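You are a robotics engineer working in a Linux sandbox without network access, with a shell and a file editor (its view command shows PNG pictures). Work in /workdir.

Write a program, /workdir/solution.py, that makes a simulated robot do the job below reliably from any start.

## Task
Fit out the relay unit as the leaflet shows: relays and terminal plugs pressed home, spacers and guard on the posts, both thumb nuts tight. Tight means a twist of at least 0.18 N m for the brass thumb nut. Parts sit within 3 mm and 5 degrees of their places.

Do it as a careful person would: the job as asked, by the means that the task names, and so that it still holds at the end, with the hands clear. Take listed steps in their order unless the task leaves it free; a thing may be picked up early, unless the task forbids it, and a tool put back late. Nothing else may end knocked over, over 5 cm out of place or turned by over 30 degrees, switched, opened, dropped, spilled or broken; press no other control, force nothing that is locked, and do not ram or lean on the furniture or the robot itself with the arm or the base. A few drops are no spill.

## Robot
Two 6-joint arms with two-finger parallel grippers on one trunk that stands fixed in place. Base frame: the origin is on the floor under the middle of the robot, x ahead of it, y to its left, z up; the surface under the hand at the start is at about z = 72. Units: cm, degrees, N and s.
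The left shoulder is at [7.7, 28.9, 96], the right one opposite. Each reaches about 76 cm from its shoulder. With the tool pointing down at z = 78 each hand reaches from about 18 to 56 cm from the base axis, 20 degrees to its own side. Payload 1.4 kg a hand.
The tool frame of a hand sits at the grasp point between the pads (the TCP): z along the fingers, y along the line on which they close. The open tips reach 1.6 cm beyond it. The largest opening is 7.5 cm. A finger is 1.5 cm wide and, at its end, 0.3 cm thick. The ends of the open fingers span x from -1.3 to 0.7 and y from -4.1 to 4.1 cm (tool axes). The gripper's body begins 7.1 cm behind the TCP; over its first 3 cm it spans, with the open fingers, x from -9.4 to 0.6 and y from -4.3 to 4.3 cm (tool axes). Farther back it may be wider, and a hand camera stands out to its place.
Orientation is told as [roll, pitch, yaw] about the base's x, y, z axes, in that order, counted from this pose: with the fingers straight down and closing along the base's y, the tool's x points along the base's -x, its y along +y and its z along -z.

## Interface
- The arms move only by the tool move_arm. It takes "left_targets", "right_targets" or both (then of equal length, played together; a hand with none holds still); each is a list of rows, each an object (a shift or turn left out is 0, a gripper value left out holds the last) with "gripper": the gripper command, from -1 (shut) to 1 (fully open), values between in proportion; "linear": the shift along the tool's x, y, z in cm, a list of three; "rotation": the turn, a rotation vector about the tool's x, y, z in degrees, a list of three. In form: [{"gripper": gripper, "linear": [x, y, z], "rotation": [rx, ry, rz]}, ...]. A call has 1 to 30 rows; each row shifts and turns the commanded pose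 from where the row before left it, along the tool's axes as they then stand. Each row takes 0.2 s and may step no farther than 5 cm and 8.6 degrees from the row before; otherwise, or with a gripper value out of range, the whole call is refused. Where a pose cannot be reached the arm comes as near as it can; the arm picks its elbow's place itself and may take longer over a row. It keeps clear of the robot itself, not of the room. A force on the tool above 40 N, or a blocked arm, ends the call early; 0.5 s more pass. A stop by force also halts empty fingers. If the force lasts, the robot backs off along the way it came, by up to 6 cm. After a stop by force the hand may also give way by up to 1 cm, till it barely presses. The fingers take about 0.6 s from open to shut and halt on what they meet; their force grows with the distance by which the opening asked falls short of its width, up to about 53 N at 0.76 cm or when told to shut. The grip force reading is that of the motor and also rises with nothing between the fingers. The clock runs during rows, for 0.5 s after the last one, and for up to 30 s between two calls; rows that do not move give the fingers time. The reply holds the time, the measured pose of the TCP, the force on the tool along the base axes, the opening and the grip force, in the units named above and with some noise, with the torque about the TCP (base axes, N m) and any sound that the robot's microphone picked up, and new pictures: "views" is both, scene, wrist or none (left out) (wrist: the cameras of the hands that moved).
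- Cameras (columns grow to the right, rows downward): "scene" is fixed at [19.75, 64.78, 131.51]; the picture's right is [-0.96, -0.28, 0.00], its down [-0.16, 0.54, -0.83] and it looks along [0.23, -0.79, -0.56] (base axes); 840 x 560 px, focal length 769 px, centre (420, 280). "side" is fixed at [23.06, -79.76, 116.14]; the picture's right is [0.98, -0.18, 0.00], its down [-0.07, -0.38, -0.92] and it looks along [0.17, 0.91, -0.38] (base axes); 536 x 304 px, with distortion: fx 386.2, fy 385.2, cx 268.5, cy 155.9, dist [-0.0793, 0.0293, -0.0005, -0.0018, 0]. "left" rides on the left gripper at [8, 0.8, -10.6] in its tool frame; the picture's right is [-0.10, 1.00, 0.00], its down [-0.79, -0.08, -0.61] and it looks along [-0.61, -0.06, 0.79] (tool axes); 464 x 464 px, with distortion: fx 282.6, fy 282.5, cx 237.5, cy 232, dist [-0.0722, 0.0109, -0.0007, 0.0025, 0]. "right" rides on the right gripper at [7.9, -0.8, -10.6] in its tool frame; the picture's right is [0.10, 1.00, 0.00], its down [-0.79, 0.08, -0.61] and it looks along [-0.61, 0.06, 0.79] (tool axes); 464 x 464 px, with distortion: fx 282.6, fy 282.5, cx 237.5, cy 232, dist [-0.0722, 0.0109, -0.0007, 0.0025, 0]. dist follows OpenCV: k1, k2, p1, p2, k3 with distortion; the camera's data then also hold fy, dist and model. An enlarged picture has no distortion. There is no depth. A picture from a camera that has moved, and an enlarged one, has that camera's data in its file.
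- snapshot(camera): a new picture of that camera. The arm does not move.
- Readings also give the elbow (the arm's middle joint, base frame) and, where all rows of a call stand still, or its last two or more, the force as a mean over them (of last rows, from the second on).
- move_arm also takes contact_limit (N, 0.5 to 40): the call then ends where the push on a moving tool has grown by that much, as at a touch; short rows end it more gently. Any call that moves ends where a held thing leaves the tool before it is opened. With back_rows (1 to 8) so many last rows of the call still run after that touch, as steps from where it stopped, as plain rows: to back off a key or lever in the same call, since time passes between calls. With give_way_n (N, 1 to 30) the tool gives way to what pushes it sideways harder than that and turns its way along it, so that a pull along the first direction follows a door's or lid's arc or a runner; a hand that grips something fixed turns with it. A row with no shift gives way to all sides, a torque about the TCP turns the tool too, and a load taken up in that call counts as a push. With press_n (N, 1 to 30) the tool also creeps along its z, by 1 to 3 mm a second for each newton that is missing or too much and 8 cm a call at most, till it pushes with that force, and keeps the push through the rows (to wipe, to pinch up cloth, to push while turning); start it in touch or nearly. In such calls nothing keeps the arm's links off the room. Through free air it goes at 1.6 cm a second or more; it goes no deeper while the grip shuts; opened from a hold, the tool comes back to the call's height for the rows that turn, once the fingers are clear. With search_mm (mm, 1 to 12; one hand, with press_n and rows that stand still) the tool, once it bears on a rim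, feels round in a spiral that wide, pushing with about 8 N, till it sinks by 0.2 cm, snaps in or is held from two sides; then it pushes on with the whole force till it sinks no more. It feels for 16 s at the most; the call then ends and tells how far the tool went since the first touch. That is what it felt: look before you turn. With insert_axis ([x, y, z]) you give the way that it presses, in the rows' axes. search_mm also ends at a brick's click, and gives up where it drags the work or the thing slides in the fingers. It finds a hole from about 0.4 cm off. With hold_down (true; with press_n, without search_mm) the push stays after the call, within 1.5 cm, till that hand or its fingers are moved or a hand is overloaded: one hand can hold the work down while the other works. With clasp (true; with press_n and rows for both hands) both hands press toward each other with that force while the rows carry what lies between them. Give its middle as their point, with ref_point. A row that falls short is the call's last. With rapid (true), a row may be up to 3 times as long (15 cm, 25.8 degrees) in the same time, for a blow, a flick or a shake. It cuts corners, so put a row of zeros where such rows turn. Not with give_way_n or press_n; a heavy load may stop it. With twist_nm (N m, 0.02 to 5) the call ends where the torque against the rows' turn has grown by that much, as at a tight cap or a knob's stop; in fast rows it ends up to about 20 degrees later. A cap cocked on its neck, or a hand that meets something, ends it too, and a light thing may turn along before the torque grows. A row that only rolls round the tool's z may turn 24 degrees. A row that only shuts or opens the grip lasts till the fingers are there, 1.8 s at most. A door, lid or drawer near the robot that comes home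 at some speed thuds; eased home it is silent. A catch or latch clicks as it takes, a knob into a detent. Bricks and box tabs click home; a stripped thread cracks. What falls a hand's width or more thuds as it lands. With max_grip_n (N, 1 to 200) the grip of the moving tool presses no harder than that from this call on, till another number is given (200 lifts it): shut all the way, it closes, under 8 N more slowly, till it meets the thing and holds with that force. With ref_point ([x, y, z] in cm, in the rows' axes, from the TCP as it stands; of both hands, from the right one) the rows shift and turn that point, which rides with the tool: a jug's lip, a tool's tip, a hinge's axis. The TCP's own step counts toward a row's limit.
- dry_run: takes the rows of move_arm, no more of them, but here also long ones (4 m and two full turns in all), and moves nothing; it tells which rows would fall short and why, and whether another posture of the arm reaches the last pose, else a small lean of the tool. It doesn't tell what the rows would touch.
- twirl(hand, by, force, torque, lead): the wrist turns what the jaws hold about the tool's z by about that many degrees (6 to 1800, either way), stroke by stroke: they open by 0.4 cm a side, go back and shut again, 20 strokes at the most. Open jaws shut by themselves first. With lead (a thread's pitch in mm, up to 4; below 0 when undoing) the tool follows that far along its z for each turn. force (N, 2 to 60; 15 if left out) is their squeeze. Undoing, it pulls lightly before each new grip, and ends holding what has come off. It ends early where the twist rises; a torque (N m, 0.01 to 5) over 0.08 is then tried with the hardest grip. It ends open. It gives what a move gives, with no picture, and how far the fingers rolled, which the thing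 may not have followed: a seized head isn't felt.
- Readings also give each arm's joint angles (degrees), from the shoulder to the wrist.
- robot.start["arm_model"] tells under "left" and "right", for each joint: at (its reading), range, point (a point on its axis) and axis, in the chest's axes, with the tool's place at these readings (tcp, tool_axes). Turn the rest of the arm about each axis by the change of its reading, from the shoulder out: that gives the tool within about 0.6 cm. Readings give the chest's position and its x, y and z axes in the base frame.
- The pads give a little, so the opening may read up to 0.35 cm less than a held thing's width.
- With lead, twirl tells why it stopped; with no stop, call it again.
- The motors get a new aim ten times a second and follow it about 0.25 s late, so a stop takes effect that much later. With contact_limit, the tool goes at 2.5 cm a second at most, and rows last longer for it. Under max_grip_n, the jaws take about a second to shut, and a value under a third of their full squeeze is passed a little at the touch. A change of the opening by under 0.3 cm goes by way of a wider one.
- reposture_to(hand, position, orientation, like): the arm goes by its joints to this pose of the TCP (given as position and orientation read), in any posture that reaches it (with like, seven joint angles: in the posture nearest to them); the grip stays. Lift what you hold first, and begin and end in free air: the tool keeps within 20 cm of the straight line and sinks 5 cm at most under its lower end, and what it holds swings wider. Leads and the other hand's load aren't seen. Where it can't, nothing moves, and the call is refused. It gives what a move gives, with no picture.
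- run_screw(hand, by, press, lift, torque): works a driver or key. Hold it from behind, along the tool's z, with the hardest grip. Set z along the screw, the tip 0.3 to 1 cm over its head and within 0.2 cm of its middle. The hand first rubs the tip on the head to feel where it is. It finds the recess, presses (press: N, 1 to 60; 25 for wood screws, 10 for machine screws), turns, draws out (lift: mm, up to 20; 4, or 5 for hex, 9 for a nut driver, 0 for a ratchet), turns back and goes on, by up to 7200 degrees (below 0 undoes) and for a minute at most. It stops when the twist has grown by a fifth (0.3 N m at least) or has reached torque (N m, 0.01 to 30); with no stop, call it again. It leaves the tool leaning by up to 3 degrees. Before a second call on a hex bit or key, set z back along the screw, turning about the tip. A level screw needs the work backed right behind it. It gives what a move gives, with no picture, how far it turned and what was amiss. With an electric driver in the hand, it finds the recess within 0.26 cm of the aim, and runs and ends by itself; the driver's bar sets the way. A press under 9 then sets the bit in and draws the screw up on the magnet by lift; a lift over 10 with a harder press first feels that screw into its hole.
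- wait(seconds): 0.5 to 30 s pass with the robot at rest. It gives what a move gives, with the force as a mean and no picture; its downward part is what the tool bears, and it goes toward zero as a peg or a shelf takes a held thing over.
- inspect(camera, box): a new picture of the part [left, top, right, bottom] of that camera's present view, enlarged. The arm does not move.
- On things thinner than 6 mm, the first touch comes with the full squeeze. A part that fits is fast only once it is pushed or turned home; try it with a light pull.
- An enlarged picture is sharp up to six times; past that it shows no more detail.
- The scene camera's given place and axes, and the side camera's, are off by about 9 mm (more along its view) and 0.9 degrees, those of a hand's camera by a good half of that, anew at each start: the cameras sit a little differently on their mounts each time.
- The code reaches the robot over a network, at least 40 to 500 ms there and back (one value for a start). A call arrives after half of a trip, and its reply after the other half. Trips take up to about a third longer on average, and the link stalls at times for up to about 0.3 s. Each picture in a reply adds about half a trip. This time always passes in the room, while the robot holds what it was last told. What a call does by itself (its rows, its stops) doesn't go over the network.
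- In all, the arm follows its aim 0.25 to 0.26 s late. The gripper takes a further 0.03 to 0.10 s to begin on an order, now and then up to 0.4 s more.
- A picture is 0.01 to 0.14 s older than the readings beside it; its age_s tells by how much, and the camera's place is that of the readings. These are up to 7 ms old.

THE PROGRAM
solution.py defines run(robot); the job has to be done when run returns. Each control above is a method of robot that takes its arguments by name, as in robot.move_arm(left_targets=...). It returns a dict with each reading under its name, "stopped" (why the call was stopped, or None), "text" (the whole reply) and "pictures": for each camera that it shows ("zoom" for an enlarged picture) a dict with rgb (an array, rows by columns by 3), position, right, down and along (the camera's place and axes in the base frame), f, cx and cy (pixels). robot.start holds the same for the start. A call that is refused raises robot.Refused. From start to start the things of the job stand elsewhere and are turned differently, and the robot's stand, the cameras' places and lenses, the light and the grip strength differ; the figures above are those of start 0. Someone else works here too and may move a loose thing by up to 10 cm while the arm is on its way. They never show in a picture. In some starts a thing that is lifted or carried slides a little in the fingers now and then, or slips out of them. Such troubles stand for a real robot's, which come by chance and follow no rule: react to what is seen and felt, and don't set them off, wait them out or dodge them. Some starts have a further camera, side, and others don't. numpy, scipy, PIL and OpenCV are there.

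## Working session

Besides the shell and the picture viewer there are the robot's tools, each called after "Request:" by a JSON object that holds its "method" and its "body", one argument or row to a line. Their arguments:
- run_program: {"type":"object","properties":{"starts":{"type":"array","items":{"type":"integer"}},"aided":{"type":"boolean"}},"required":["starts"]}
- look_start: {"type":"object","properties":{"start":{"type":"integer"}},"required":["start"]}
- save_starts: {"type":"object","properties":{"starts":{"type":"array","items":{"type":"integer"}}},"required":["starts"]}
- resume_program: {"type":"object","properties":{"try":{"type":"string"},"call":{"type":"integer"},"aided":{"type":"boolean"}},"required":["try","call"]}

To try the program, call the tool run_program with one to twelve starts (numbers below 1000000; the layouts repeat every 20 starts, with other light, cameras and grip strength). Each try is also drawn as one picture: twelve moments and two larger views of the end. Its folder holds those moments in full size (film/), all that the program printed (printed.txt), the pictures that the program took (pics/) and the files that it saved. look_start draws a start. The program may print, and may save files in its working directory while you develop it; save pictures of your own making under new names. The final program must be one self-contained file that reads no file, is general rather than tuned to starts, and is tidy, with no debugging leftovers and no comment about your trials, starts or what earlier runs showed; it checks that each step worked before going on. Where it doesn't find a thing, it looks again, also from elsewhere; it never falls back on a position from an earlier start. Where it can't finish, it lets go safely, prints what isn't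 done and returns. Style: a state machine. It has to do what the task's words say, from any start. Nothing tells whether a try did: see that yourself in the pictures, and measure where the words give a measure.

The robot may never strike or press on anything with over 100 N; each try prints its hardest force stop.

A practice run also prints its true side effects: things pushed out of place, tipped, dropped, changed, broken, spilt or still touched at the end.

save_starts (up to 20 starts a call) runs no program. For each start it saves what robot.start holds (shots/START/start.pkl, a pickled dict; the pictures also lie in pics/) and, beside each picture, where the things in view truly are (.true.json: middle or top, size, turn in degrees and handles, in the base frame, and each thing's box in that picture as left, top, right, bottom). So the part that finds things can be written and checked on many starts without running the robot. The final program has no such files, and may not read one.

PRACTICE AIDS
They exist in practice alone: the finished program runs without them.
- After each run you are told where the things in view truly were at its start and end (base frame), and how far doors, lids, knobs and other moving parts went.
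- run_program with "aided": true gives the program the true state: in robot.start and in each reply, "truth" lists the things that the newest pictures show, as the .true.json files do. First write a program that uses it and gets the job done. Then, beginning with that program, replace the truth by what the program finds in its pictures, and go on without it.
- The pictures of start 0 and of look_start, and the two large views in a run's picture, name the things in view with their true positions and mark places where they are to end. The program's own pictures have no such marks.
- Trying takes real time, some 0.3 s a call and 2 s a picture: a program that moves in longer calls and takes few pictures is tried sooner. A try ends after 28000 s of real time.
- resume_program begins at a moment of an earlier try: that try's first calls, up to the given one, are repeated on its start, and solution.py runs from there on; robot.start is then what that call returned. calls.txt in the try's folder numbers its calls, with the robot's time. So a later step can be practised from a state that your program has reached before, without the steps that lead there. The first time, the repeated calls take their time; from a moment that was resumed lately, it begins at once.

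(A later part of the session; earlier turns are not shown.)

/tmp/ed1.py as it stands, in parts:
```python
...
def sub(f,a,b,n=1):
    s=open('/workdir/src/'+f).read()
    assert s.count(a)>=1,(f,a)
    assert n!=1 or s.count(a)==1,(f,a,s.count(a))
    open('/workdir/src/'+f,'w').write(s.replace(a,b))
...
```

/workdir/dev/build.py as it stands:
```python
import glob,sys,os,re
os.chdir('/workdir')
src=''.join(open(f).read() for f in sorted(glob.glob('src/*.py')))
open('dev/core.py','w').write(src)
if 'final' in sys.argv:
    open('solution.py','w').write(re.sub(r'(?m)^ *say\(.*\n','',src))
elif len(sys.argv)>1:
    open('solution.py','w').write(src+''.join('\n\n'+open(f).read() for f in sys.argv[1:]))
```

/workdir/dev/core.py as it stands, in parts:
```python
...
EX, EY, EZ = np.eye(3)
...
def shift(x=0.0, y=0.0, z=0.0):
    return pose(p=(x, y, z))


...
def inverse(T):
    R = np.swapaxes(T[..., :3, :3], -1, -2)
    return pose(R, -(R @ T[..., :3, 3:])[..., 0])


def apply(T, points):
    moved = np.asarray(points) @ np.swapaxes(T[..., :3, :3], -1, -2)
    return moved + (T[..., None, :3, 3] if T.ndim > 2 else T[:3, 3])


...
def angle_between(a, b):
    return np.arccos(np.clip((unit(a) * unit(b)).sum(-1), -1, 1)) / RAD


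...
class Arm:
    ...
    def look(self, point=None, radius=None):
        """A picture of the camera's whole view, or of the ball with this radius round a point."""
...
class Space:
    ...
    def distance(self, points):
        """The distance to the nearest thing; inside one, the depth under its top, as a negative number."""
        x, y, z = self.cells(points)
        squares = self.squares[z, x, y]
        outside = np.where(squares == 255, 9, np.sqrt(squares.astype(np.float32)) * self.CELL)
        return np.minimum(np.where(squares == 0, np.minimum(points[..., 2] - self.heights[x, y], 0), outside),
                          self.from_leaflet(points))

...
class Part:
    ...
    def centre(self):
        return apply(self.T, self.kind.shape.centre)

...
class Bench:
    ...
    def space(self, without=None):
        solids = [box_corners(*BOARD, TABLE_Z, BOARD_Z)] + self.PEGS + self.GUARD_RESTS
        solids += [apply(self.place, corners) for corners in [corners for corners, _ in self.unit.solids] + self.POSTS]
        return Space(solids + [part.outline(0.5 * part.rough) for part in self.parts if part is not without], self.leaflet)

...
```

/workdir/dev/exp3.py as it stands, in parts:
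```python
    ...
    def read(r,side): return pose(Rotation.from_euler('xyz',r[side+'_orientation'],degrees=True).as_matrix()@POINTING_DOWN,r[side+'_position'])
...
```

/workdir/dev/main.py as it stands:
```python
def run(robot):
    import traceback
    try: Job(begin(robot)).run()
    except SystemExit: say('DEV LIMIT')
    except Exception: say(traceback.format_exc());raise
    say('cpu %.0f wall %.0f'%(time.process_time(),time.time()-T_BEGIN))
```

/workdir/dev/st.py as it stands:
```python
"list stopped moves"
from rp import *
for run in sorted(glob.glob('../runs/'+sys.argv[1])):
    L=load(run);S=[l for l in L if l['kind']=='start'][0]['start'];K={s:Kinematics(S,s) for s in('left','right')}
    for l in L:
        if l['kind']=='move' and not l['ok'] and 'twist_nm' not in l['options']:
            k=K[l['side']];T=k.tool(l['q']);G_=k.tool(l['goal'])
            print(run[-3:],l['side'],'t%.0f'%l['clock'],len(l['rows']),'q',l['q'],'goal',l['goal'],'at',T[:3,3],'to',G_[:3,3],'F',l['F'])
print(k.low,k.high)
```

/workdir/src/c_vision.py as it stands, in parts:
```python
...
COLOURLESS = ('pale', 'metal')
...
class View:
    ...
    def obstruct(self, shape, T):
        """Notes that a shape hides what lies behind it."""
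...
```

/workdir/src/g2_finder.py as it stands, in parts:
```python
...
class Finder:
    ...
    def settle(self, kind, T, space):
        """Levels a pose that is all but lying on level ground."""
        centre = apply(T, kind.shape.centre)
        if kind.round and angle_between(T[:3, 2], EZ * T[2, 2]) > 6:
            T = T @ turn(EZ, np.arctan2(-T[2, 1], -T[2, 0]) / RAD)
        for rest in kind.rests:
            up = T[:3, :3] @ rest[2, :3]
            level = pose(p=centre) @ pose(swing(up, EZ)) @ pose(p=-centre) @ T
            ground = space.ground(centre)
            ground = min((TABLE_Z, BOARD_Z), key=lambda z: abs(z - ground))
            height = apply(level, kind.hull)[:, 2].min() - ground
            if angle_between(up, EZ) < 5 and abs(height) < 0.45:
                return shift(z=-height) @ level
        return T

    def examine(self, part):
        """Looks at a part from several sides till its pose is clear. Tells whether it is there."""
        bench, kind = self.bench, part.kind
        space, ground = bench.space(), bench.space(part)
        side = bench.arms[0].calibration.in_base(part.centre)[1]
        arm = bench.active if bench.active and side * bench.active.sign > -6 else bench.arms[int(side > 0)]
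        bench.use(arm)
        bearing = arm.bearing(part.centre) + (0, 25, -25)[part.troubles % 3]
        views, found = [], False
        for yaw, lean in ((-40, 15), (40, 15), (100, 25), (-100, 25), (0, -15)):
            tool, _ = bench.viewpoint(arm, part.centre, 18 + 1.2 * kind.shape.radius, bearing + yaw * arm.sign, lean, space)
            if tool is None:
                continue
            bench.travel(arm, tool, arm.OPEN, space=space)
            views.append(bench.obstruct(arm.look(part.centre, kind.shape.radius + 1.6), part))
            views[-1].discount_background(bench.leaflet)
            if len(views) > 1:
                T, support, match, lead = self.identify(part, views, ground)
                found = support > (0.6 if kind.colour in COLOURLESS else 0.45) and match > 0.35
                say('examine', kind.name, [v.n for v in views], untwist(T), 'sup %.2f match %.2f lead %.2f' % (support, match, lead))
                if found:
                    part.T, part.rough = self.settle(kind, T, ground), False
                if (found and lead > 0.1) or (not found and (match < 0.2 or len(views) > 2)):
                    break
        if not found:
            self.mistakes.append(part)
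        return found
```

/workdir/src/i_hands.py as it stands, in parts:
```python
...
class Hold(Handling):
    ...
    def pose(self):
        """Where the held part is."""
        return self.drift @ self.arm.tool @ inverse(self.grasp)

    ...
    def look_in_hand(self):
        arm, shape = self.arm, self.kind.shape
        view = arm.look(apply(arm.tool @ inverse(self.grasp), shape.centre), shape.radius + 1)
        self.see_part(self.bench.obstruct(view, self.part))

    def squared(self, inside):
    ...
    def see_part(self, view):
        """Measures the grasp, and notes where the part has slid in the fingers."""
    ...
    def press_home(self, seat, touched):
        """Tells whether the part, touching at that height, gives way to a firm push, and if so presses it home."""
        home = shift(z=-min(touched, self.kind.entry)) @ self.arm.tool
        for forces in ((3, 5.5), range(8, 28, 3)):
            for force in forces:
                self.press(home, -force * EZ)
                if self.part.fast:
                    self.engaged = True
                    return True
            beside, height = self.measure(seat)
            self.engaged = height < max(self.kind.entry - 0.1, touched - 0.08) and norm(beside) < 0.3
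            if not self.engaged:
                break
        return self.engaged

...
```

```bash
cd /workdir; cp -r src /tmp/src_024; python3 - <<'P'
exec(open('/tmp/ed1.py').read())
sub('i_hands.py',"max(self.kind.entry - 0.1, touched - 0.08)","max(self.kind.entry - 0.17, touched - 0.08)")
sub('i_hands.py',"""        view = arm.look(apply(arm.tool @ inverse(self.grasp), shape.centre), shape.radius + 1)
        self.see_part(self.bench.obstruct(view, self.part))
""","""        centre = apply(arm.tool @ inverse(self.grasp), shape.centre)
        view = self.bench.obstruct(arm.look(centre, shape.radius + 1), self.part)
        if self.space.distance(np.linspace(centre, view.T[:3, 3], 30)[4:]).min() > 0:
            self.see_part(view)
""")
sub('g2_finder.py',"""            if angle_between(up, EZ) < 5 and abs(height) < 0.45:
                return shift(z=-height) @ level
""","""            if angle_between(up, EZ) < 5 and abs(height) < 0.45:
                on_end = kind.round and abs(rest[2, 2]) > 0.9
                return pose(p=(*centre[:2], ground)) @ rest if on_end else shift(z=-height) @ level
""")
sub('g2_finder.py',"(0.6 if kind.colour in COLOURLESS else 0.45)","(0.64 if kind.colour in COLOURLESS else 0.45)")
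P
grep -n "SETBACK" -B8 runs/024_start167/out.txt | cut -c1-220 | head -80
```

```text
438-examine nut [188, 189] [8.70 -2.10 -2.01 0.21 0.18 -57.15] sup 0.97 match 0.81 lead 0.32
439-## PICK nut clock 923
440-  plan right width 2.6 total 6.5 tool [0.50 -20.00 2.82] at [8.70 -2.10 -1.31]
441-  pick fit [0.06 -0.06 -0.09 -0.39 0.54 -0.07] sup 0.00 match 0.00 pic 190
442-  at grasp [-0.06 -0.05 0.03 0.04 -0.05 -0.11]
443-  closed 2.48 2.6
444-## ROUTE nut clock 937
445-  in hand [0.04 -0.01 -0.05 0.41 0.77 -0.23] sup 0.00 match 0.00 kept 0.00 | wide [0.05 -0.01 -0.15 0.63 18.23 -0.90] sup 0.00 match 0.00 pic 191
446:SETBACK Setback('the nut is not seen as it should sit in the fingers')
--
627-  pick fit [0.19 -0.06 -0.04 -0.67 -0.19 -0.12] sup 0.93 match 0.91 pic 268
628-  at grasp [0.02 -0.05 -0.04 -0.02 -0.06 -0.01]
629-  closed 2.35 2.6
630-## ROUTE nut clock 1402
631-  in hand [-0.06 -0.02 0.03 0.14 0.03 -0.72] sup 0.97 match 0.90 kept 0.53 | wide [-0.06 -0.02 0.04 0.14 0.00 -0.73] sup 0.97 match 0.90 pic 269
632-  route True [1.80 6.80 5.25 0.00 0.00 0.00] tool [-3.82 -9.75 -45.59]
633-## INSERT nut clock 1405
634-checkpoint 765 INSERT
635:SETBACK Setback('the left arm was held up on its way')
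--
698-checkpoint 893 INSERT
699-  unit [-0.19 0.28 -0.00] [0.00 -0.21 -0.45] sup 0.78 match 0.54 seen 357 pic 305
700-  in hand [0.01 -0.04 -0.03 -0.15 0.58 0.65] sup 0.96 match 0.90 kept 0.55 | wide [0.01 -0.04 -0.03 -0.27 0.81 0.60] sup 0.96 match 0.90 pic 306
701-  measured [-0.35 0.22 3.83 0.22 0.51 0.35]
702-  unit [-0.27 0.33 -0.10] [0.02 -0.24 -0.54] sup 0.76 match 0.60 seen 291 pic 307
703-  in hand [-0.01 -0.04 0.01 -0.21 -0.03 0.32] sup 0.97 match 0.91 kept 0.55 | wide [0.03 -0.04 0.01 0.01 -2.11 0.25] sup 0.99 match 0.90 pic 308
704-  measured [-0.06 -0.04 2.10 -0.15 -0.39 -14.87]
705- peck [0.00 0.00]
706:SETBACK Setback('the hand was stopped with the nut')
```

```bash
cd /workdir/dev; python3 st.py '024_start167' 2>&1 | cut -c1-400 | head -30; sed -n 615,700p ../runs/024_start167/out.txt | cut -c1-200; cat ../src/d_kin.py
```

```text
167 left t1409 14 q [-43.53 40.60 56.79 -22.18 -6.74 30.92] goal [-35.38 35.68 39.77 -13.08 -3.08 7.64] at [38.86 -0.80 81.70] to [45.01 1.94 85.17] F [1.8, -0.3, 1.0]
167 left t1721 5 q [-51.33 13.50 17.43 10.70 34.70 64.98] goal [-51.09 3.16 -3.85 23.88 33.85 61.39] at [44.88 1.84 82.71] to [44.51 2.17 82.90] F [2.2, -2.4, -1.2]
[-173.00 -28.00 0.00 -164.23 -88.00 -118.00] [148.00 178.00 161.23 11.77 88.00 118.00]
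  seated [0.03 -0.06 0.02 0.01 -0.03 -1.84] sup 0.93 match 0.84 pic 263
  check 0 height 0.02 miss [-0.12 0.08 -0.06] trim [0.20 0.25 0.26]
  gripped 2.37
  tighten [0.16 0.30 0.24 0.28 0.33 0.38 0.38] angle -264 (array([-0.04, -0.13, -0.10]), np.float64(98.49423381748271)) F [-1.10 -1.80 0.30] M [0.01 0.15 0.38] w 2.32 
  unit [-0.17 0.14 -0.12] [-0.02 -0.07 -0.33] sup 0.81 match 0.23 seen 763 pic 264
  seated [0.02 -0.04 -0.03 0.13 0.13 -1.81] sup 0.91 match 0.82 pic 265
## CHOOSE nut clock 1371
checkpoint 750 CHOOSE
## EXAMINE nut clock 1371
examine nut [266, 267] [-14.28 2.01 -1.16 0.31 0.24 -62.92] sup 0.89 match 0.53 lead 0.32
## PICK nut clock 1379
  plan left width 2.6 total 1.4 tool [-10.72 -5.83 -122.55] at [-14.28 2.00 -0.41]
  pick fit [0.19 -0.06 -0.04 -0.67 -0.19 -0.12] sup 0.93 match 0.91 pic 268
  at grasp [0.02 -0.05 -0.04 -0.02 -0.06 -0.01]
  closed 2.35 2.6
## ROUTE nut clock 1402
  in hand [-0.06 -0.02 0.03 0.14 0.03 -0.72] sup 0.97 match 0.90 kept 0.53 | wide [-0.06 -0.02 0.04 0.14 0.00 -0.73] sup 0.97 match 0.90 pic 269
  route True [1.80 6.80 5.25 0.00 0.00 0.00] tool [-3.82 -9.75 -45.59]
## INSERT nut clock 1405
checkpoint 765 INSERT
SETBACK Setback('the left arm was held up on its way')
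## RECOVER nut clock 1409
checkpoint 766 RECOVER
## SURVEY nut clock 1413
checkpoint 769 SURVEY
  find unit (array([-0.06, 0.02, 0.01, 0.01, -0.01, -0.19]), np.float64(0.6784319796737809))
leads nut 
spots nut 0.74 [-8.50 7.40 -0.50]
## CHOOSE nut clock 1450
checkpoint 790 CHOOSE
## EXAMINE nut clock 1450
examine nut [280, 281] [-8.56 7.34 0.20 -58.45 170.11 0.63] sup 0.79 match 0.91 lead 0.03
examine nut [280, 281, 282] [-8.58 7.33 0.18 -64.03 168.12 0.32] sup 0.77 match 0.91 lead 0.03
examine nut [280, 281, 282, 283] [-8.52 7.32 0.18 67.76 -166.62 -0.52] sup 0.78 match 0.91 lead 0.04
examine nut [280, 281, 282, 283, 284] [-8.50 7.34 0.20 73.34 -164.33 -0.47] sup 0.78 match 0.91 lead 0.04
## PICK nut clock 1479
  plan left width 2.6 total 26.5 tool [0.00 0.00 -101.90] at [-8.51 7.34 -0.41]
  pick fit [0.10 -0.29 0.11 0.14 0.40 0.39] sup 0.73 match 0.90 pic 285
  at grasp [0.14 -0.10 0.00 0.10 0.14 0.08]
  closed 2.48 2.6
## ROUTE nut clock 1507
  in hand [0.10 -0.03 -0.00 -0.14 0.23 -0.26] sup 0.78 match 0.91 kept 0.10 | wide [0.10 -0.03 -0.01 -0.15 0.25 -0.26] sup 0.78 match 0.91 pic 286
  route False [-13.17 5.14 0.24 90.00 -155.88 -0.00] tool [-0.11 0.11 -90.26]
## PUT_DOWN nut clock 1510
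## EXAMINE nut clock 1524
examine nut [287, 288] [-13.24 5.16 0.06 78.46 -161.54 0.62] sup 0.58 match 0.91 lead 0.03
examine nut [287, 288, 289] [-13.30 5.15 0.06 77.39 -162.37 -0.16] sup 0.63 match 0.91 lead 0.04
examine nut [287, 288, 289, 290] [-13.28 5.06 0.13 169.88 58.76 -1.11] sup 0.68 match 0.86 lead 0.04
examine nut [287, 288, 289, 290, 291] [-13.28 5.06 0.14 178.84 16.45 -1.03] sup 0.66 match 0.87 lead 0.04
## PICK nut clock 1551
  plan right width 2.6 total 26.5 tool [0.00 0.00 130.51] at [-13.28 5.06 -0.41]
  pick fit [0.11 -0.21 0.02 0.64 -0.09 5.14] sup 0.78 match 0.92 pic 292
  at grasp [-0.06 -0.01 -0.00 0.08 -0.03 -0.21]
  closed 2.46 2.6
## ROUTE nut clock 1578
  in hand [0.02 0.01 -0.04 -0.19 0.19 -0.42] sup 0.89 match 0.92 kept 0.57 | wide [0.02 0.01 -0.05 -0.19 0.21 -0.43] sup 0.89 match 0.92 pic 293
  route False [-13.17 5.14 0.24 90.00 -155.88 -0.00] tool [-0.19 -0.03 -0.42]
## PUT_DOWN nut clock 1581
## EXAMINE nut clock 1598
examine nut [294, 295] [-13.28 5.02 0.18 -109.06 142.61 0.57] sup 0.81 match 0.78 lead 0.01
examine nut [294, 295, 296] [-13.28 5.04 0.19 -105.49 145.45 0.40] sup 0.75 match 0.82 lead 0.02
examine nut [294, 295, 296, 297] [-13.22 5.05 0.19 -123.00 131.11 0.66] sup 0.77 match 0.85 lead 0.03
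examine nut [294, 295, 296, 297, 298] [-13.23 5.07 0.23 -162.64 76.28 0.46] sup 0.78 match 0.86 lead 0.03
## PICK nut clock 1630
  plan right width 2.6 total 22.6 tool [-33.80 15.86 126.16] at [-13.23 5.08 -0.41]
  pick fit [0.07 -0.04 -0.08 -0.01 0.09 -0.20] sup 0.77 match 0.91 pic 299
  at grasp [0.02 0.02 -0.06 0.08 0.03 -0.39]
  closed 2.32 2.6
## ROUTE nut clock 1651
  in hand [0.11 0.02 0.04 0.58 -0.37 -0.85] sup 0.85 match 0.93 kept 0.25 | wide [0.11 -0.00 0.02 -0.57 -0.17 0.77] sup 0.84 match 0.92 pic 300
  route False [-13.50 4.58 0.24 -46.72 80.93 46.72] tool [31.89 -53.23 53.85]
## PUT_DOWN nut clock 1656
## EXAMINE nut clock 1675
examine nut [301, 302] [-13.35 4.91 0.06 -46.00 81.10 46.81] sup 0.90 match 0.87 lead 0.81
## PICK nut clock 1682
  plan left width 2.6 total 12.0 tool [-51.95 -29.74 -111.41] at [-13.02 5.48 0.24]
  pick fit [0.16 -0.28 -0.23 -0.21 0.86 -2.04] sup 0.75 match 0.81 pic 303
  at grasp [-0.10 0.03 -0.07 -0.04 -0.05 -0.00]
  closed 2.35 2.6
## ROUTE nut clock 1707
  in hand [0.07 -0.04 -0.11 -0.08 1.21 0.30] sup 0.80 match 0.92 kept 0.54 | wide [0.13 -0.03 -0.16 -0.06 -0.50 0.30] sup 0.73 match 0.91 pic 304
  route True [1.80 6.80 5.25 0.00 0.00 0.00] tool [45.10 18.64 -128.40]
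## INSERT nut clock 1710
checkpoint 893 INSERT
  unit [-0.19 0.28 -0.00] [0.00 -0.21 -0.45] sup 0.78 match 0.54 seen 357 pic 305
  in hand [0.01 -0.04 -0.03 -0.15 0.58 0.65] sup 0.96 match 0.90 kept 0.55 | wide [0.01 -0.04 -0.03 -0.27 0.81 0.60] sup 0.96 match 0.90 pic 306


# ---------------------------------------------------------------- kinematics

class Kinematics:
    """Closed-form kinematics in the joints azimuth, shoulder, elbow, wrist pitch, wrist yaw and roll."""

    MASSES = (1.5, 1.0, 0.45, 0.4, 0.7)

    def __init__(self, start, side):
        model = start['arm_model'][side]
        real = [0, 1, 3, 4, 5, 6]
        chest = np.array(start['chest position'])
        points, axes = np.array(model['point'])[real] + chest, unit(np.array(model['axis'])[real])
        tool = pose(Rotation.from_matrix(np.array(model['tool_axes']).T).as_matrix(), model['tcp'] + chest)
        wrist = points[5] + axes[5] * ((points[4] - points[5]) @ axes[5])
        self.base = np.r_[points[0, :2], points[1, 2]]
        self.offset = norm(points[1] - self.base)
        self.links = norm(np.diff([points[1], points[2], points[3], wrist], axis=0))
        self.wrist = apply(inverse(tool), wrist)
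        signs = np.array([axes[0, 2], -1, 1, 1, 1, 1])
        limits = (np.array(model['range'])[real] - np.array(model['at'])[real, None]) * signs[:, None]
        limits = np.sort(limits, axis=1) + self.joints(tool)[:, None]
        limits[2, 0] = 0
        limits[4:] = np.outer(np.ptp(limits[4:], axis=1) / 2, (-1, 1))
        self.low, self.high = limits.T

    def joints(self, T):
        """Joint angles for tool poses; the elbow angle is negative where a pose is too far."""
        upper, fore, hand = self.links
        R = T[..., :3, :3]
        wrist = T[..., :3, 3] + R @ self.wrist - self.base
        azimuth = np.arctan2(wrist[..., 1], wrist[..., 0])
        c, s = np.cos(azimuth)[..., None], np.sin(azimuth)[..., None]
        out, across, up = c * R[..., 0, :] + s * R[..., 1, :], c * R[..., 1, :] - s * R[..., 0, :], R[..., 2, :]
        pitch = np.arctan2(out[..., 2], -up[..., 2])
        ahead = np.cos(pitch)[..., None] * out + np.sin(pitch)[..., None] * up
        r = norm(wrist[..., :2]) - self.offset - hand * np.sin(pitch)
        h = wrist[..., 2] + hand * np.cos(pitch)
        cosine = (r * r + h * h - upper ** 2 - fore ** 2) / (2 * upper * fore)
        elbow = np.where(cosine < 1, np.arccos(np.clip(cosine, -1, 1)), 1 - cosine)
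        shoulder = np.arctan2(h, r) + np.arctan2(fore * np.sin(elbow), upper + fore * np.cos(elbow))
        return np.stack([azimuth, shoulder, elbow, shoulder - elbow - pitch, np.arcsin(np.clip(across[..., 2], -1, 1)),
                         np.arctan2(ahead[..., 1], -ahead[..., 0])], -1) / RAD

    def chain(self, q):
        """The tool pose, and a point and the axis of each joint."""
        azimuth, shoulder, elbow, wrist, yaw, roll = np.moveaxis(np.asarray(q) * RAD, -1, 0)[..., None]
        out, across = np.cos(azimuth) * EX + np.sin(azimuth) * EY, np.cos(azimuth) * EY - np.sin(azimuth) * EX
        pitch = shoulder - elbow - wrist
        along, ahead = np.sin(pitch) * out - np.cos(pitch) * EZ, np.cos(pitch) * out + np.sin(pitch) * EZ
        p1 = self.base + self.offset * out
        p2 = p1 + self.links[0] * (np.cos(shoulder) * out + np.sin(shoulder) * EZ)
        p3 = p2 + self.links[1] * (np.cos(shoulder - elbow) * out + np.sin(shoulder - elbow) * EZ)
        p4 = p3 + self.links[2] * along
        z, side = np.cos(yaw) * along + np.sin(yaw) * across, np.cos(yaw) * across - np.sin(yaw) * along
        R = np.stack([np.sin(roll) * side - np.cos(roll) * ahead, np.cos(roll) * side + np.sin(roll) * ahead, z], -1)
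        points = np.stack([self.base + 0 * out, p1, p2, p3, p4, p4], -2)
        axes = np.stack([EZ + 0 * out, -across, across, across, ahead, z], -2)
        return pose(R, p4 - R @ self.wrist), points, axes

    def tool(self, q):
        return self.chain(q)[0]

    def torques(self, q, point, force):
        """Torque on each joint (N m) of a force, in base axes, at a point in the tool frame."""
        T, points, axes = self.chain(q)
        return np.cross(axes, apply(T, point) - points) @ force / 100

    def load(self, q):
        """Torque of the arm's own weight on each joint (N m)."""
        T, points, axes = self.chain(q)
        hand = T[..., :3, 3] + T[..., :3, :3] @ (-3, 0, -9)
        ends = np.concatenate([points[..., 1:, :], hand[..., None, :]], -2)
        centres = (ends[..., :-1, :] + ends[..., 1:, :]) / 2
        centres[..., -1, :] = hand
        borne = np.triu(np.ones((6, 6)))[:, 1:] * self.MASSES
        lever = borne @ centres - borne.sum(1)[:, None] * points
        return (np.cross(lever, -0.0981 * EZ) * axes).sum(-1)

    def room(self, q):
        """How far the nearest joint is from its limit."""
        return np.minimum(q - self.low, self.high - q).min(-1)


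class Calibration:
    """Where the tool and its camera truly are in the work frame, learnt from sightings of the unit.

    The parameters are joint offsets, the joints' sag under load, the pose of the arm's base and that of the hand.
    """

    USUAL = np.r_[-0.1, 0.7, 0, 0, 0.4, 0.2, 0, 0.066, 0.196, 0.5, 0, 0, 0, 0, -0.68, -0.26, -0.97, 0, 0, 0, -0.3, -0.45, 0, 0]
    ORIGIN = np.array([48.0, -3.0, 73.96])
    SIGMA = np.r_[0.4, 0.25, 0.3, 2, 2, 2.5, 0.01, 0.02, 0.04, 0.25, 0.5, 0.01, 4, 4, 0.3, 0.3, 0.25, 0.5, 0.4, 0.4, 0.7, [0.5] * 3]

    def __init__(self, kinematics, mount):
        self.kinematics, self.mount = kinematics, mount
        self.sigma = self.SIGMA.copy()
        self.x, self.covariance = self.USUAL, np.diag(self.sigma ** 2)
        self.sightings = []

    def frame(self, x):
        base = self.kinematics.base
        return pose(p=base - self.ORIGIN) @ twist(x[12:18]) @ pose(p=-base)

    def in_base(self, points):
        return apply(inverse(self.frame(self.x)), points)

    def bend(self, q, x):
        return x[:6] + x[6:12] * self.kinematics.load(q)

    def hand(self, x):
        return self.mount @ twist(x[18:]) @ inverse(self.mount)

    def tool(self, q, x=None):
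        x = self.x if x is None else x
        return self.frame(x) @ self.kinematics.tool(q + self.bend(q, x)) @ self.hand(x)

    def camera(self, q, x=None):
        return self.tool(q, x) @ self.mount

    def joints(self, T):
        """The joint readings at which the tool is at T."""
        q = self.kinematics.joints(inverse(self.frame(self.x)) @ T @ inverse(self.hand(self.x)))
        return q - self.bend(q - self.bend(q, self.x), self.x)

    def slopes(self, q):
        """How the unit seems to shift and turn with each parameter."""
        camera = self.camera(q)
        return np.stack([untwist(camera @ inverse(self.camera(q, self.x + step))) / 1e-3
                         for step in np.eye(24) * 1e-3], -1)

    def slack(self, q):
        """Covariance of what the parameters cannot explain."""
        twists = spread(np.eye(4), self.tool(q)[:3, 3], np.eye(3), [0.07] * 3, [0.15] * 3)
        return twists @ twists.T

    def doubt(self, q):
        """Twists by which the unit may seem to be off in a picture taken at q."""
        J = self.slopes(q)
        return np.linalg.cholesky(J @ self.covariance @ J.T + self.slack(q))

    def add(self, q, camera, information):
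        noise = np.linalg.inv(3 * information + 1e-3 * np.eye(6)) + self.slack(q)
        self.sightings.append((q, camera, np.linalg.inv(np.linalg.cholesky(noise))))
        self.solve()

    def solve(self):
        q, cameras, whiten = map(np.array, zip(*self.sightings))
        for k in range(3):
            miss = (whiten @ untwist(self.camera(q) @ inverse(cameras))[..., None])[..., 0]
            trust = 1 / (1 + (miss ** 2).sum(1) / 20) if k else np.ones(len(q))
            J = whiten @ self.slopes(q)
            self.covariance = np.linalg.inv(np.einsum('n,nij,nik', trust, J, J) + np.diag(self.sigma ** -2))
            pull = np.einsum('n,nij,ni', trust, J, miss) + (self.USUAL - self.x) / self.sigma ** 2
            self.x = self.x + self.covariance @ pull

    def fix_mount(self, mount):
        self.mount, self.sigma[18:] = mount, (0.07, 0.08, 0.12, 0.15, 0.1, 0.2)
        self.solve()
```

```bash
cd /workdir; python3 dev/build.py dev/hook.py dev/main.py && bash dev/smoke.sh; du -sh runs; df -h /workdir | tail -1
```

```text
undefined set()
unknown attrs set()
reached first move
16G	runs
/dev/vda        252G   18G   64G  22% /
```

Request:
{"method": "run_program", "body": {
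  "starts": [191,180,183,184,186,189,190,192,198,187,195,185]
}}

```text
start 191: the program ran to its end; ended at 1672 s after 993 calls; force stops 0; side effects: none; picture: runs/025_start191/film.png
truly, at the start (base frame, cm): white spacer middle [58.3, 26.4, 74.4], turned 13.0 degrees; white spacer middle [39.0, -15.8, 75.3], turned 55.0 degrees; relay guard middle [32.5, -12.3, 74.6], turned -89.0 degrees; yellow relay middle [34.5, 1.1, 75.0], turned 51.0 degrees; yellow relay middle [23.8, 0.5, 74.1], turned 177.0 degrees; yellow relay middle [39.0, 18.3, 75.0], turned 45.0 degrees; orange terminal plug middle [43.0, -10.8, 73.9], turned 175.0 degrees; green terminal plug middle [26.8, -19.8, 73.9], turned 137.0 degrees; blue terminal plug middle [25.3, 16.5, 73.5], turned 125.0 degrees; brass thumb nut middle [51.3, -8.6, 73.0], turned 30.0 degrees; brass thumb nut middle [32.9, 10.9, 73.5], turned -131.0 degrees; relay unit middle [43.7, 4.7, 76.7], turned -90.0 degrees; relay unit leaflet middle [61.9, 2.2, 86.5], turned -90.0 degrees
truly, at the end (base frame, cm): white spacer middle [45.9, 11.5, 76.5], turned -167.0 degrees; white spacer middle [45.1, -2.1, 76.5], turned 155.0 degrees; relay guard middle [45.5, 4.7, 78.8], turned -93.0 degrees; yellow relay middle [45.5, 4.7, 76.5], turned -93.0 degrees; yellow relay middle [45.8, 8.4, 76.6], turned -93.0 degrees; yellow relay middle [45.3, 1.0, 76.5], turned -93.0 degrees; orange terminal plug middle [41.1, 10.0, 75.1], turned -93.0 degrees; green terminal plug middle [40.9, 5.5, 75.1], turned -93.0 degrees; blue terminal plug middle [40.5, 0.4, 75.1], turned -93.0 degrees; brass thumb nut middle [45.1, -2.1, 80.0], turned -75.0 degrees; brass thumb nut middle [45.9, 11.5, 80.0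], turned -165.0 degrees
The relay unit is fitted out.

start 180: the program ran to its end; ended at 1834 s after 985 calls; force stops 0; side effects: none; picture: runs/025_start180/film.png
truly, at the start (base frame, cm): white spacer middle [57.4, 17.8, 74.4], turned -32.0 degrees; white spacer middle [28.9, 3.9, 72.6], turned 88.0 degrees; relay guard middle [37.5, -17.3, 74.6], turned -89.0 degrees; yellow relay middle [38.8, 10.5, 75.0], turned 74.0 degrees; yellow relay middle [40.6, 21.3, 74.1], turned 103.0 degrees; yellow relay middle [50.0, -17.7, 75.0], turned -121.0 degrees; orange terminal plug middle [30.2, -21.9, 73.0], turned 13.0 degrees; green terminal plug middle [52.2, -28.4, 73.0], turned -60.0 degrees; blue terminal plug middle [31.9, -10.1, 73.9], turned 63.0 degrees; brass thumb nut middle [35.6, 3.4, 73.5], turned -18.0 degrees; brass thumb nut middle [43.0, -22.4, 73.5], turned 68.0 degrees; relay unit middle [48.7, -0.3, 76.7], turned -90.0 degrees; relay unit leaflet middle [66.9, -2.8, 86.5], turned -90.0 degrees
truly, at the end (base frame, cm): white spacer middle [50.7, 6.5, 76.5], turned -106.0 degrees; white spacer middle [50.4, -7.1, 76.5], turned -166.0 degrees; relay guard middle [50.5, -0.3, 78.8], turned -91.0 degrees; yellow relay middle [50.4, -4.0, 76.5], turned -91.0 degrees; yellow relay middle [50.6, 3.4, 76.5], turned -91.0 degrees; yellow relay middle [50.5, -0.3, 76.5], turned -91.0 degrees; orange terminal plug middle [45.9, 4.8, 75.1], turned -91.0 degrees; green terminal plug middle [45.8, 0.3, 75.1], turned -92.0 degrees; blue terminal plug middle [45.7, -4.8, 75.1], turned -91.0 degrees; brass thumb nut middle [50.4, -7.1, 80.0], turned -82.0 degrees; brass thumb nut middle [50.6, 6.5, 80.0], turned 99.0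 degrees
The relay unit is fitted out.

start 183: the program ran to its end; ended at 2069 s after 1042 calls; force stops 0; side effects: none; picture: runs/025_start183/film.png
truly, at the start (base frame, cm): white spacer middle [25.5, 9.0, 74.4], turned -120.0 degrees; white spacer middle [42.8, 10.6, 75.3], turned -60.0 degrees; relay guard middle [32.5, -22.3, 74.6], turned -89.0 degrees; yellow relay middle [55.1, 10.6, 73.3], turned -75.0 degrees; yellow relay middle [41.2, -21.4, 75.0], turned -98.0 degrees; yellow relay middle [48.1, -20.9, 75.0], turned 46.0 degrees; orange terminal plug middle [25.0, 3.1, 72.7], turned -108.0 degrees; green terminal plug middle [24.3, -15.1, 73.0], turned -14.0 degrees; blue terminal plug middle [27.1, -27.5, 73.9], turned 139.0 degrees; brass thumb nut middle [39.4, -32.3, 72.6], turned 170.0 degrees; brass thumb nut middle [31.9, -7.5, 73.5], turned 143.0 degrees; relay unit middle [43.7, -5.3, 76.7], turned -90.0 degrees; relay unit leaflet middle [61.4, -12.4, 86.5], turned -91.0 degrees
truly, at the end (base frame, cm): white spacer middle [45.5, -12.0, 76.5], turned -117.0 degrees; white spacer middle [45.5, 1.6, 76.5], turned -143.0 degrees; relay guard middle [45.6, -5.2, 78.8], turned -90.0 degrees; yellow relay middle [45.5, -1.5, 76.5], turned -90.0 degrees; yellow relay middle [45.5, -5.2, 76.5], turned -90.0 degrees; yellow relay middle [45.5, -8.9, 76.5], turned -90.0 degrees; orange terminal plug middle [40.8, -0.2, 75.1], turned -90.0 degrees; green terminal plug middle [40.8, -4.7, 75.1], turned -90.0 degrees; blue terminal plug middle [40.8, -9.8, 75.1], turned -90.0 degrees; brass thumb nut middle [45.5, 1.6, 80.0], turned 110.0 degrees; brass thumb nut middle [45.5, -12.0, 80.0], turned 113.0 degrees
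The relay unit is fitted out.

start 184: the program ran to its end; ended at 1370 s after 903 calls; force stops 0; side effects: none; picture: runs/025_start184/film.png
truly, at the start (base frame, cm): white spacer middle [38.8, 5.3, 75.3], turned -152.0 degrees; white spacer middle [59.8, 25.5, 74.4], turned 66.0 degrees; relay guard middle [37.5, -12.3, 74.6], turned -89.0 degrees; yellow relay middle [37.4, 14.6, 75.0], turned 23.0 degrees; yellow relay middle [36.7, 9.5, 75.0], turned 10.0 degrees; yellow relay middle [37.7, 21.5, 75.0], turned -105.0 degrees; orange terminal plug middle [46.6, 19.3, 73.9], turned -49.0 degrees; green terminal plug middle [47.9, -21.4, 73.6], turned -73.0 degrees; blue terminal plug middle [44.5, -15.7, 73.9], turned 167.0 degrees; brass thumb nut middle [30.5, 9.0, 72.8], turned 44.0 degrees; brass thumb nut middle [51.9, -12.9, 73.5], turned -159.0 degrees; relay unit middle [48.7, 4.7, 76.7], turned -90.0 degrees; relay unit leaflet middle [67.1, 0.3, 86.5], turned -91.0 degrees
truly, at the end (base frame, cm): white spacer middle [50.6, 11.6, 76.5], turned 160.0 degrees; white spacer middle [50.1, -2.0, 76.5], turned -3.0 degrees; relay guard middle [50.4, 4.7, 78.8], turned -92.0 degrees; yellow relay middle [50.3, 1.0, 76.6], turned -92.0 degrees; yellow relay middle [50.3, 4.8, 76.5], turned -92.0 degrees; yellow relay middle [50.5, 8.4, 76.5], turned -92.0 degrees; orange terminal plug middle [45.8, 9.9, 75.1], turned -92.0 degrees; green terminal plug middle [45.6, 5.4, 75.1], turned -92.0 degrees; blue terminal plug middle [45.4, 0.3, 75.1], turned -92.0 degrees; brass thumb nut middle [50.6, 11.5, 80.0], turned 102.0 degrees; brass thumb nut middle [50.1, -2.0, 80.0], turned 155.0 degrees
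The relay unit is fitted out.

start 186: the program ran to its end; ended at 1837 s after 983 calls; force stops 0; side effects: none; picture: runs/025_start186/film.png
truly, at the start (base frame, cm): white spacer middle [55.4, 10.0, 75.3], turned 168.0 degrees; white spacer middle [45.6, 5.2, 75.3], turned -131.0 degrees; relay guard middle [43.0, -19.2, 74.6], turned -96.0 degrees; yellow relay middle [63.3, 10.1, 73.3], turned 92.0 degrees; yellow relay middle [45.2, 9.8, 75.0], turned 115.0 degrees; yellow relay middle [55.6, -29.4, 75.0], turned -103.0 degrees; orange terminal plug middle [45.8, 17.6, 73.0], turned -35.0 degrees; green terminal plug middle [40.3, 6.5, 73.9], turned -17.0 degrees; blue terminal plug middle [53.6, -23.8, 73.9], turned -52.0 degrees; brass thumb nut middle [37.9, -1.8, 73.5], turned -166.0 degrees; brass thumb nut middle [36.7, -10.3, 73.5], turned 132.0 degrees; relay unit middle [53.7, -5.3, 76.7], turned -90.0 degrees
truly, at the end (base frame, cm): white spacer middle [55.6, 1.5, 76.5], turned -166.0 degrees; white spacer middle [55.5, -12.1, 76.5], turned -131.0 degrees; relay guard middle [55.6, -5.3, 78.8], turned 90.0 degrees; yellow relay middle [55.5, -9.1, 76.5], turned -90.0 degrees; yellow relay middle [55.5, -5.4, 76.5], turned -90.0 degrees; yellow relay middle [55.5, -1.7, 76.5], turned -90.0 degrees; orange terminal plug middle [50.8, -0.3, 75.1], turned -90.0 degrees; green terminal plug middle [50.8, -4.8, 75.1], turned -90.0 degrees; blue terminal plug middle [50.8, -9.9, 75.1], turned -90.0 degrees; brass thumb nut middle [55.5, -12.2, 80.0], turned 155.0 degrees; brass thumb nut middle [55.5, 1.4, 80.0], turned 57.0 degrees
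The relay unit is fitted out.

start 189: the program ran to its end; ended at 1989 s after 1153 calls; force stops 0; side effects: none; picture: runs/025_start189/film.png
truly, at the start (base frame, cm): white spacer middle [30.2, -4.5, 74.4], turned -147.0 degrees; white spacer middle [35.0, 0.0, 75.3], turned 37.0 degrees; relay guard middle [36.8, -12.3, 74.6], turned -87.0 degrees; yellow relay middle [47.9, 26.3, 74.1], turned 177.0 degrees; yellow relay middle [34.9, 16.1, 75.0], turned -67.0 degrees; yellow relay middle [57.8, 20.8, 73.3], turned 117.0 degrees; orange terminal plug middle [44.5, -8.6, 73.9], turned -94.0 degrees; green terminal plug middle [52.5, 26.6, 72.7], turned -177.0 degrees; blue terminal plug middle [43.8, 20.3, 73.9], turned -64.0 degrees; brass thumb nut middle [28.8, 4.2, 72.6], turned -63.0 degrees; brass thumb nut middle [49.5, -23.4, 72.6], turned -168.0 degrees; relay unit middle [48.7, 4.7, 76.7], turned -90.0 degrees; relay unit leaflet middle [66.6, 2.5, 86.5], turned -91.0 degrees
truly, at the end (base frame, cm): white spacer middle [50.5, 11.4, 76.5], turned 171.0 degrees; white spacer middle [50.4, -2.1, 76.5], turned -172.0 degrees; relay guard middle [50.5, 4.6, 78.8], turned -91.0 degrees; yellow relay middle [50.4, 1.0, 76.5], turned -90.0 degrees; yellow relay middle [50.6, 4.7, 76.6], turned -90.0 degrees; yellow relay middle [50.5, 8.4, 76.5], turned -90.0 degrees; orange terminal plug middle [45.8, 9.7, 75.1], turned -91.0 degrees; green terminal plug middle [45.8, 5.2, 75.1], turned -91.0 degrees; blue terminal plug middle [45.7, 0.1, 75.2], turned -90.0 degrees; brass thumb nut middle [50.5, 11.5, 80.0], turned -63.0 degrees; brass thumb nut middle [50.4, -2.1, 80.0], turned -169.0 degrees
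The relay unit is fitted out.

start 190: the program ran to its end; ended at 1687 s after 997 calls; force stops 0; side effects: none; picture: runs/025_start190/film.png
truly, at the start (base frame, cm): white spacer middle [35.1, 14.3, 75.3], turned 163.0 degrees; white spacer middle [30.3, 7.9, 75.3], turned 58.0 degrees; relay guard middle [32.5, -12.3, 74.6], turned -93.0 degrees; yellow relay middle [27.5, 23.5, 75.0], turned 114.0 degrees; yellow relay middle [42.0, 26.8, 73.0], turned -24.0 degrees; yellow relay middle [34.8, 7.5, 75.0], turned 112.0 degrees; orange terminal plug middle [44.4, -14.5, 73.9], turned -62.0 degrees; green terminal plug middle [51.4, 16.2, 73.6], turned -153.0 degrees; blue terminal plug middle [24.0, -5.2, 72.7], turned -55.0 degrees; brass thumb nut middle [25.0, 11.8, 72.6], turned 58.0 degrees; brass thumb nut middle [38.7, 19.3, 73.5], turned 72.0 degrees; relay unit middle [43.7, 4.7, 76.7], turned -90.0 degrees; relay unit leaflet middle [61.8, -0.1, 86.5], turned -91.0 degrees
truly, at the end (base frame, cm): white spacer middle [45.8, 11.5, 76.5], turned 59.0 degrees; white spacer middle [45.6, -2.1, 76.5], turned 63.0 degrees; relay guard middle [45.7, 4.7, 78.8], turned -91.0 degrees; yellow relay middle [45.7, 1.0, 76.6], turned -91.0 degrees; yellow relay middle [45.8, 4.7, 76.6], turned -91.0 degrees; yellow relay middle [45.8, 8.4, 76.5], turned -91.0 degrees; orange terminal plug middle [41.1, 9.8, 75.1], turned -91.0 degrees; green terminal plug middle [41.0, 5.3, 75.1], turned -91.0 degrees; blue terminal plug middle [40.9, 0.2, 75.1], turned -91.0 degrees; brass thumb nut middle [45.6, -2.1, 80.0], turned -37.0 degrees; brass thumb nut middle [45.8, 11.5, 80.0], turned 30.0 degrees
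The relay unit is fitted out.

start 192: the program ran to its end; ended at 1662 s after 1022 calls; force stops 0; side effects: none; picture: runs/025_start192/film.png
truly, at the start (base frame, cm): white spacer middle [37.5, 5.6, 75.3], turned 132.0 degrees; white spacer middle [30.6, 17.8, 74.4], turned -117.0 degrees; relay guard middle [40.0, -14.9, 74.2], turned -90.0 degrees; yellow relay middle [48.8, -13.9, 75.0], turned 155.0 degrees; yellow relay middle [48.2, 15.1, 75.0], turned -66.0 degrees; yellow relay middle [54.5, 15.0, 75.0], turned 97.0 degrees; orange terminal plug middle [29.5, -12.9, 73.0], turned 19.0 degrees; green terminal plug middle [51.2, -22.0, 73.9], turned 114.0 degrees; blue terminal plug middle [54.2, -17.2, 73.9], turned -157.0 degrees; brass thumb nut middle [30.4, 5.0, 72.8], turned 60.0 degrees; brass thumb nut middle [46.3, -28.1, 72.6], turned -150.0 degrees; relay unit middle [48.7, -0.3, 76.7], turned -90.0 degrees; relay unit leaflet middle [67.5, -5.9, 86.5], turned -91.0 degrees
truly, at the end (base frame, cm): white spacer middle [50.5, 6.6, 76.5], turned 88.0 degrees; white spacer middle [50.4, -7.0, 76.5], turned -33.0 degrees; relay guard middle [50.4, -0.2, 78.8], turned -91.0 degrees; yellow relay middle [50.5, -0.2, 76.6], turned -90.0 degrees; yellow relay middle [50.6, 3.5, 76.6], turned -90.0 degrees; yellow relay middle [50.5, -3.9, 76.6], turned -90.0 degrees; orange terminal plug middle [45.8, 4.8, 75.1], turned -90.0 degrees; green terminal plug middle [45.7, 0.3, 75.1], turned -91.0 degrees; blue terminal plug middle [45.7, -4.8, 75.1], turned -90.0 degrees; brass thumb nut middle [50.4, -7.0, 80.0], turned -38.0 degrees; brass thumb nut middle [50.5, 6.6, 80.0], turned -98.0 degrees
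The relay unit is fitted out.

start 198: the program ran to its end; ended at 1644 s after 978 calls; force stops 0; side effects: none; picture: runs/025_start198/film.png
truly, at the start (base frame, cm): white spacer middle [23.6, -1.5, 74.4], turned -141.0 degrees; white spacer middle [43.1, 20.5, 75.3], turned -154.0 degrees; relay guard middle [33.6, -11.7, 74.6], turned -90.0 degrees; yellow relay middle [52.7, 20.2, 73.3], turned 85.0 degrees; yellow relay middle [38.0, 22.0, 75.0], turned -16.0 degrees; yellow relay middle [24.4, 23.0, 73.4], turned -12.0 degrees; orange terminal plug middle [43.4, -7.9, 73.9], turned -88.0 degrees; green terminal plug middle [32.3, 8.5, 73.9], turned -178.0 degrees; blue terminal plug middle [43.0, -22.3, 73.0], turned 34.0 degrees; brass thumb nut middle [25.3, 6.6, 73.2], turned 83.0 degrees; brass thumb nut middle [36.4, -24.6, 72.6], turned -163.0 degrees; relay unit middle [43.7, 4.7, 76.7], turned -90.0 degrees; relay unit leaflet middle [61.8, 0.9, 86.5], turned -92.0 degrees
truly, at the end (base frame, cm): white spacer middle [45.2, -2.1, 76.5], turned -156.0 degrees; white spacer middle [45.7, 11.5, 76.5], turned 92.0 degrees; relay guard middle [45.4, 4.7, 78.8], turned -93.0 degrees; yellow relay middle [45.2, 1.0, 76.5], turned -92.0 degrees; yellow relay middle [45.4, 4.7, 76.5], turned -92.0 degrees; yellow relay middle [45.6, 8.4, 76.5], turned -92.0 degrees; orange terminal plug middle [40.9, 9.9, 75.1], turned -92.0 degrees; green terminal plug middle [40.7, 5.4, 75.1], turned -92.0 degrees; blue terminal plug middle [40.5, 0.3, 75.1], turned -92.0 degrees; brass thumb nut middle [45.1, -2.1, 80.0], turned -163.0 degrees; brass thumb nut middle [45.7, 11.5, 80.0], turned 133.0 degrees
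The relay unit is fitted out.

start 187: the program ran to its end; ended at 1931 s after 1099 calls; force stops 0; side effects: none; picture: runs/025_start187/film.png
truly, at the start (base frame, cm): white spacer middle [51.7, -19.9, 74.4], turned -43.0 degrees; white spacer middle [43.4, -19.0, 75.3], turned -143.0 degrees; relay guard middle [32.5, -19.0, 74.6], turned -103.0 degrees; yellow relay middle [47.5, 13.4, 75.0], turned 108.0 degrees; yellow relay middle [34.9, 5.3, 75.0], turned 174.0 degrees; yellow relay middle [38.2, 18.1, 73.3], turned 23.0 degrees; orange terminal plug middle [33.3, -6.0, 73.9], turned 136.0 degrees; green terminal plug middle [24.3, -4.1, 72.7], turned 117.0 degrees; blue terminal plug middle [42.5, 8.1, 73.9], turned -174.0 degrees; brass thumb nut middle [37.9, -33.4, 72.6], turned -78.0 degrees; brass thumb nut middle [52.3, -7.4, 72.6], turned 0.0 degrees; relay unit middle [43.7, -5.3, 76.7], turned -90.0 degrees; relay unit leaflet middle [61.9, -7.8, 86.5], turned -90.0 degrees
truly, at the end (base frame, cm): white spacer middle [45.5, -12.0, 76.5], turned 44.0 degrees; white spacer middle [45.4, 1.6, 76.5], turned -73.0 degrees; relay guard middle [45.5, -5.2, 78.8], turned -90.0 degrees; yellow relay middle [45.4, -5.2, 76.5], turned -90.0 degrees; yellow relay middle [45.4, -1.5, 76.5], turned -90.0 degrees; yellow relay middle [45.5, -8.9, 76.5], turned -90.0 degrees; orange terminal plug middle [40.7, -0.2, 75.1], turned -90.0 degrees; green terminal plug middle [40.8, -4.7, 75.1], turned -90.0 degrees; blue terminal plug middle [40.8, -9.8, 75.1], turned -90.0 degrees; brass thumb nut middle [45.4, 1.6, 80.0], turned -21.0 degrees; brass thumb nut middle [45.5, -12.0, 80.0], turned -1.0 degrees
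The relay unit is fitted out.

start 195: the program ran to its end; ended at 1577 s after 1016 calls; force stops 0; side effects: none; picture: runs/025_start195/film.png
truly, at the start (base frame, cm): white spacer middle [25.6, 1.0, 74.4], turned 29.0 degrees; white spacer middle [37.4, -23.1, 75.3], turned -65.0 degrees; relay guard middle [32.4, -24.3, 74.6], turned -85.0 degrees; yellow relay middle [31.5, -10.7, 75.0], turned -81.0 degrees; yellow relay middle [24.0, -15.0, 73.0], turned 174.0 degrees; yellow relay middle [33.0, -2.8, 75.0], turned -58.0 degrees; orange terminal plug middle [43.3, -23.3, 73.9], turned -84.0 degrees; green terminal plug middle [38.6, 4.5, 73.9], turned 85.0 degrees; blue terminal plug middle [31.3, 4.5, 73.9], turned 144.0 degrees; brass thumb nut middle [42.9, -36.3, 72.8], turned -91.0 degrees; brass thumb nut middle [39.4, -27.2, 73.5], turned 93.0 degrees; relay unit middle [43.7, -10.3, 76.7], turned -90.0 degrees; relay unit leaflet middle [58.7, -17.9, 86.5], turned -88.0 degrees
truly, at the end (base frame, cm): white spacer middle [45.5, -17.0, 76.5], turned 28.0 degrees; white spacer middle [45.5, -3.4, 76.5], turned 64.0 degrees; relay guard middle [45.5, -10.2, 78.8], turned -90.0 degrees; yellow relay middle [45.5, -10.3, 76.5], turned -90.0 degrees; yellow relay middle [45.6, -14.0, 76.6], turned -90.0 degrees; yellow relay middle [45.6, -6.6, 76.6], turned -90.0 degrees; orange terminal plug middle [40.8, -5.3, 75.1], turned -90.0 degrees; green terminal plug middle [40.8, -9.8, 75.1], turned -90.0 degrees; blue terminal plug middle [40.8, -14.9, 75.1], turned -90.0 degrees; brass thumb nut middle [45.5, -3.5, 80.0], turned -13.0 degrees; brass thumb nut middle [45.5, -17.1, 80.0], turned 66.0 degrees; relay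 unit leaflet middle [58.7, -17.9, 86.5], turned -88.0 degrees; relay unit middle [43.7, -10.3, 76.7], turned -90.0 degrees
The relay unit is fitted out.

start 185: the program ran to its end; ended at 1848 s after 1103 calls; force stops 0; side effects: none; picture: runs/025_start185/film.png
truly, at the start (base frame, cm): white spacer middle [37.7, 9.6, 75.3], turned -137.0 degrees; white spacer middle [51.7, 25.8, 74.4], turned -150.0 degrees; relay guard middle [38.1, -8.8, 74.6], turned -86.0 degrees; yellow relay middle [46.0, 26.9, 74.1], turned -44.0 degrees; yellow relay middle [51.5, 21.3, 75.0], turned 72.0 degrees; yellow relay middle [57.4, 15.1, 74.1], turned -10.0 degrees; orange terminal plug middle [33.8, 9.4, 73.9], turned -179.0 degrees; green terminal plug middle [56.6, -11.7, 73.6], turned 17.0 degrees; blue terminal plug middle [37.8, 16.7, 73.9], turned 51.0 degrees; brass thumb nut middle [45.6, 19.2, 73.5], turned -157.0 degrees; brass thumb nut middle [49.0, -11.1, 73.5], turned -85.0 degrees; relay unit middle [48.7, 4.7, 76.7], turned -90.0 degrees; relay unit leaflet middle [66.9, 2.2, 86.5], turned -90.0 degrees
truly, at the end (base frame, cm): white spacer middle [50.6, 11.4, 76.5], turned -161.0 degrees; white spacer middle [50.4, -2.2, 76.5], turned -166.0 degrees; relay guard middle [50.5, 4.6, 78.8], turned 89.0 degrees; yellow relay middle [50.5, 8.3, 76.5], turned -91.0 degrees; yellow relay middle [50.4, 4.6, 76.5], turned -91.0 degrees; yellow relay middle [50.4, 0.9, 76.5], turned -91.0 degrees; orange terminal plug middle [45.8, 9.7, 75.1], turned -91.0 degrees; green terminal plug middle [45.8, 5.2, 75.1], turned -91.0 degrees; blue terminal plug middle [45.7, 0.1, 75.1], turned -91.0 degrees; brass thumb nut middle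 [50.5, 11.4, 80.0], turned 138.0 degrees; brass thumb nut middle [50.4, -2.2, 80.0], turned -112.0 degrees
The relay unit is fitted out.
```

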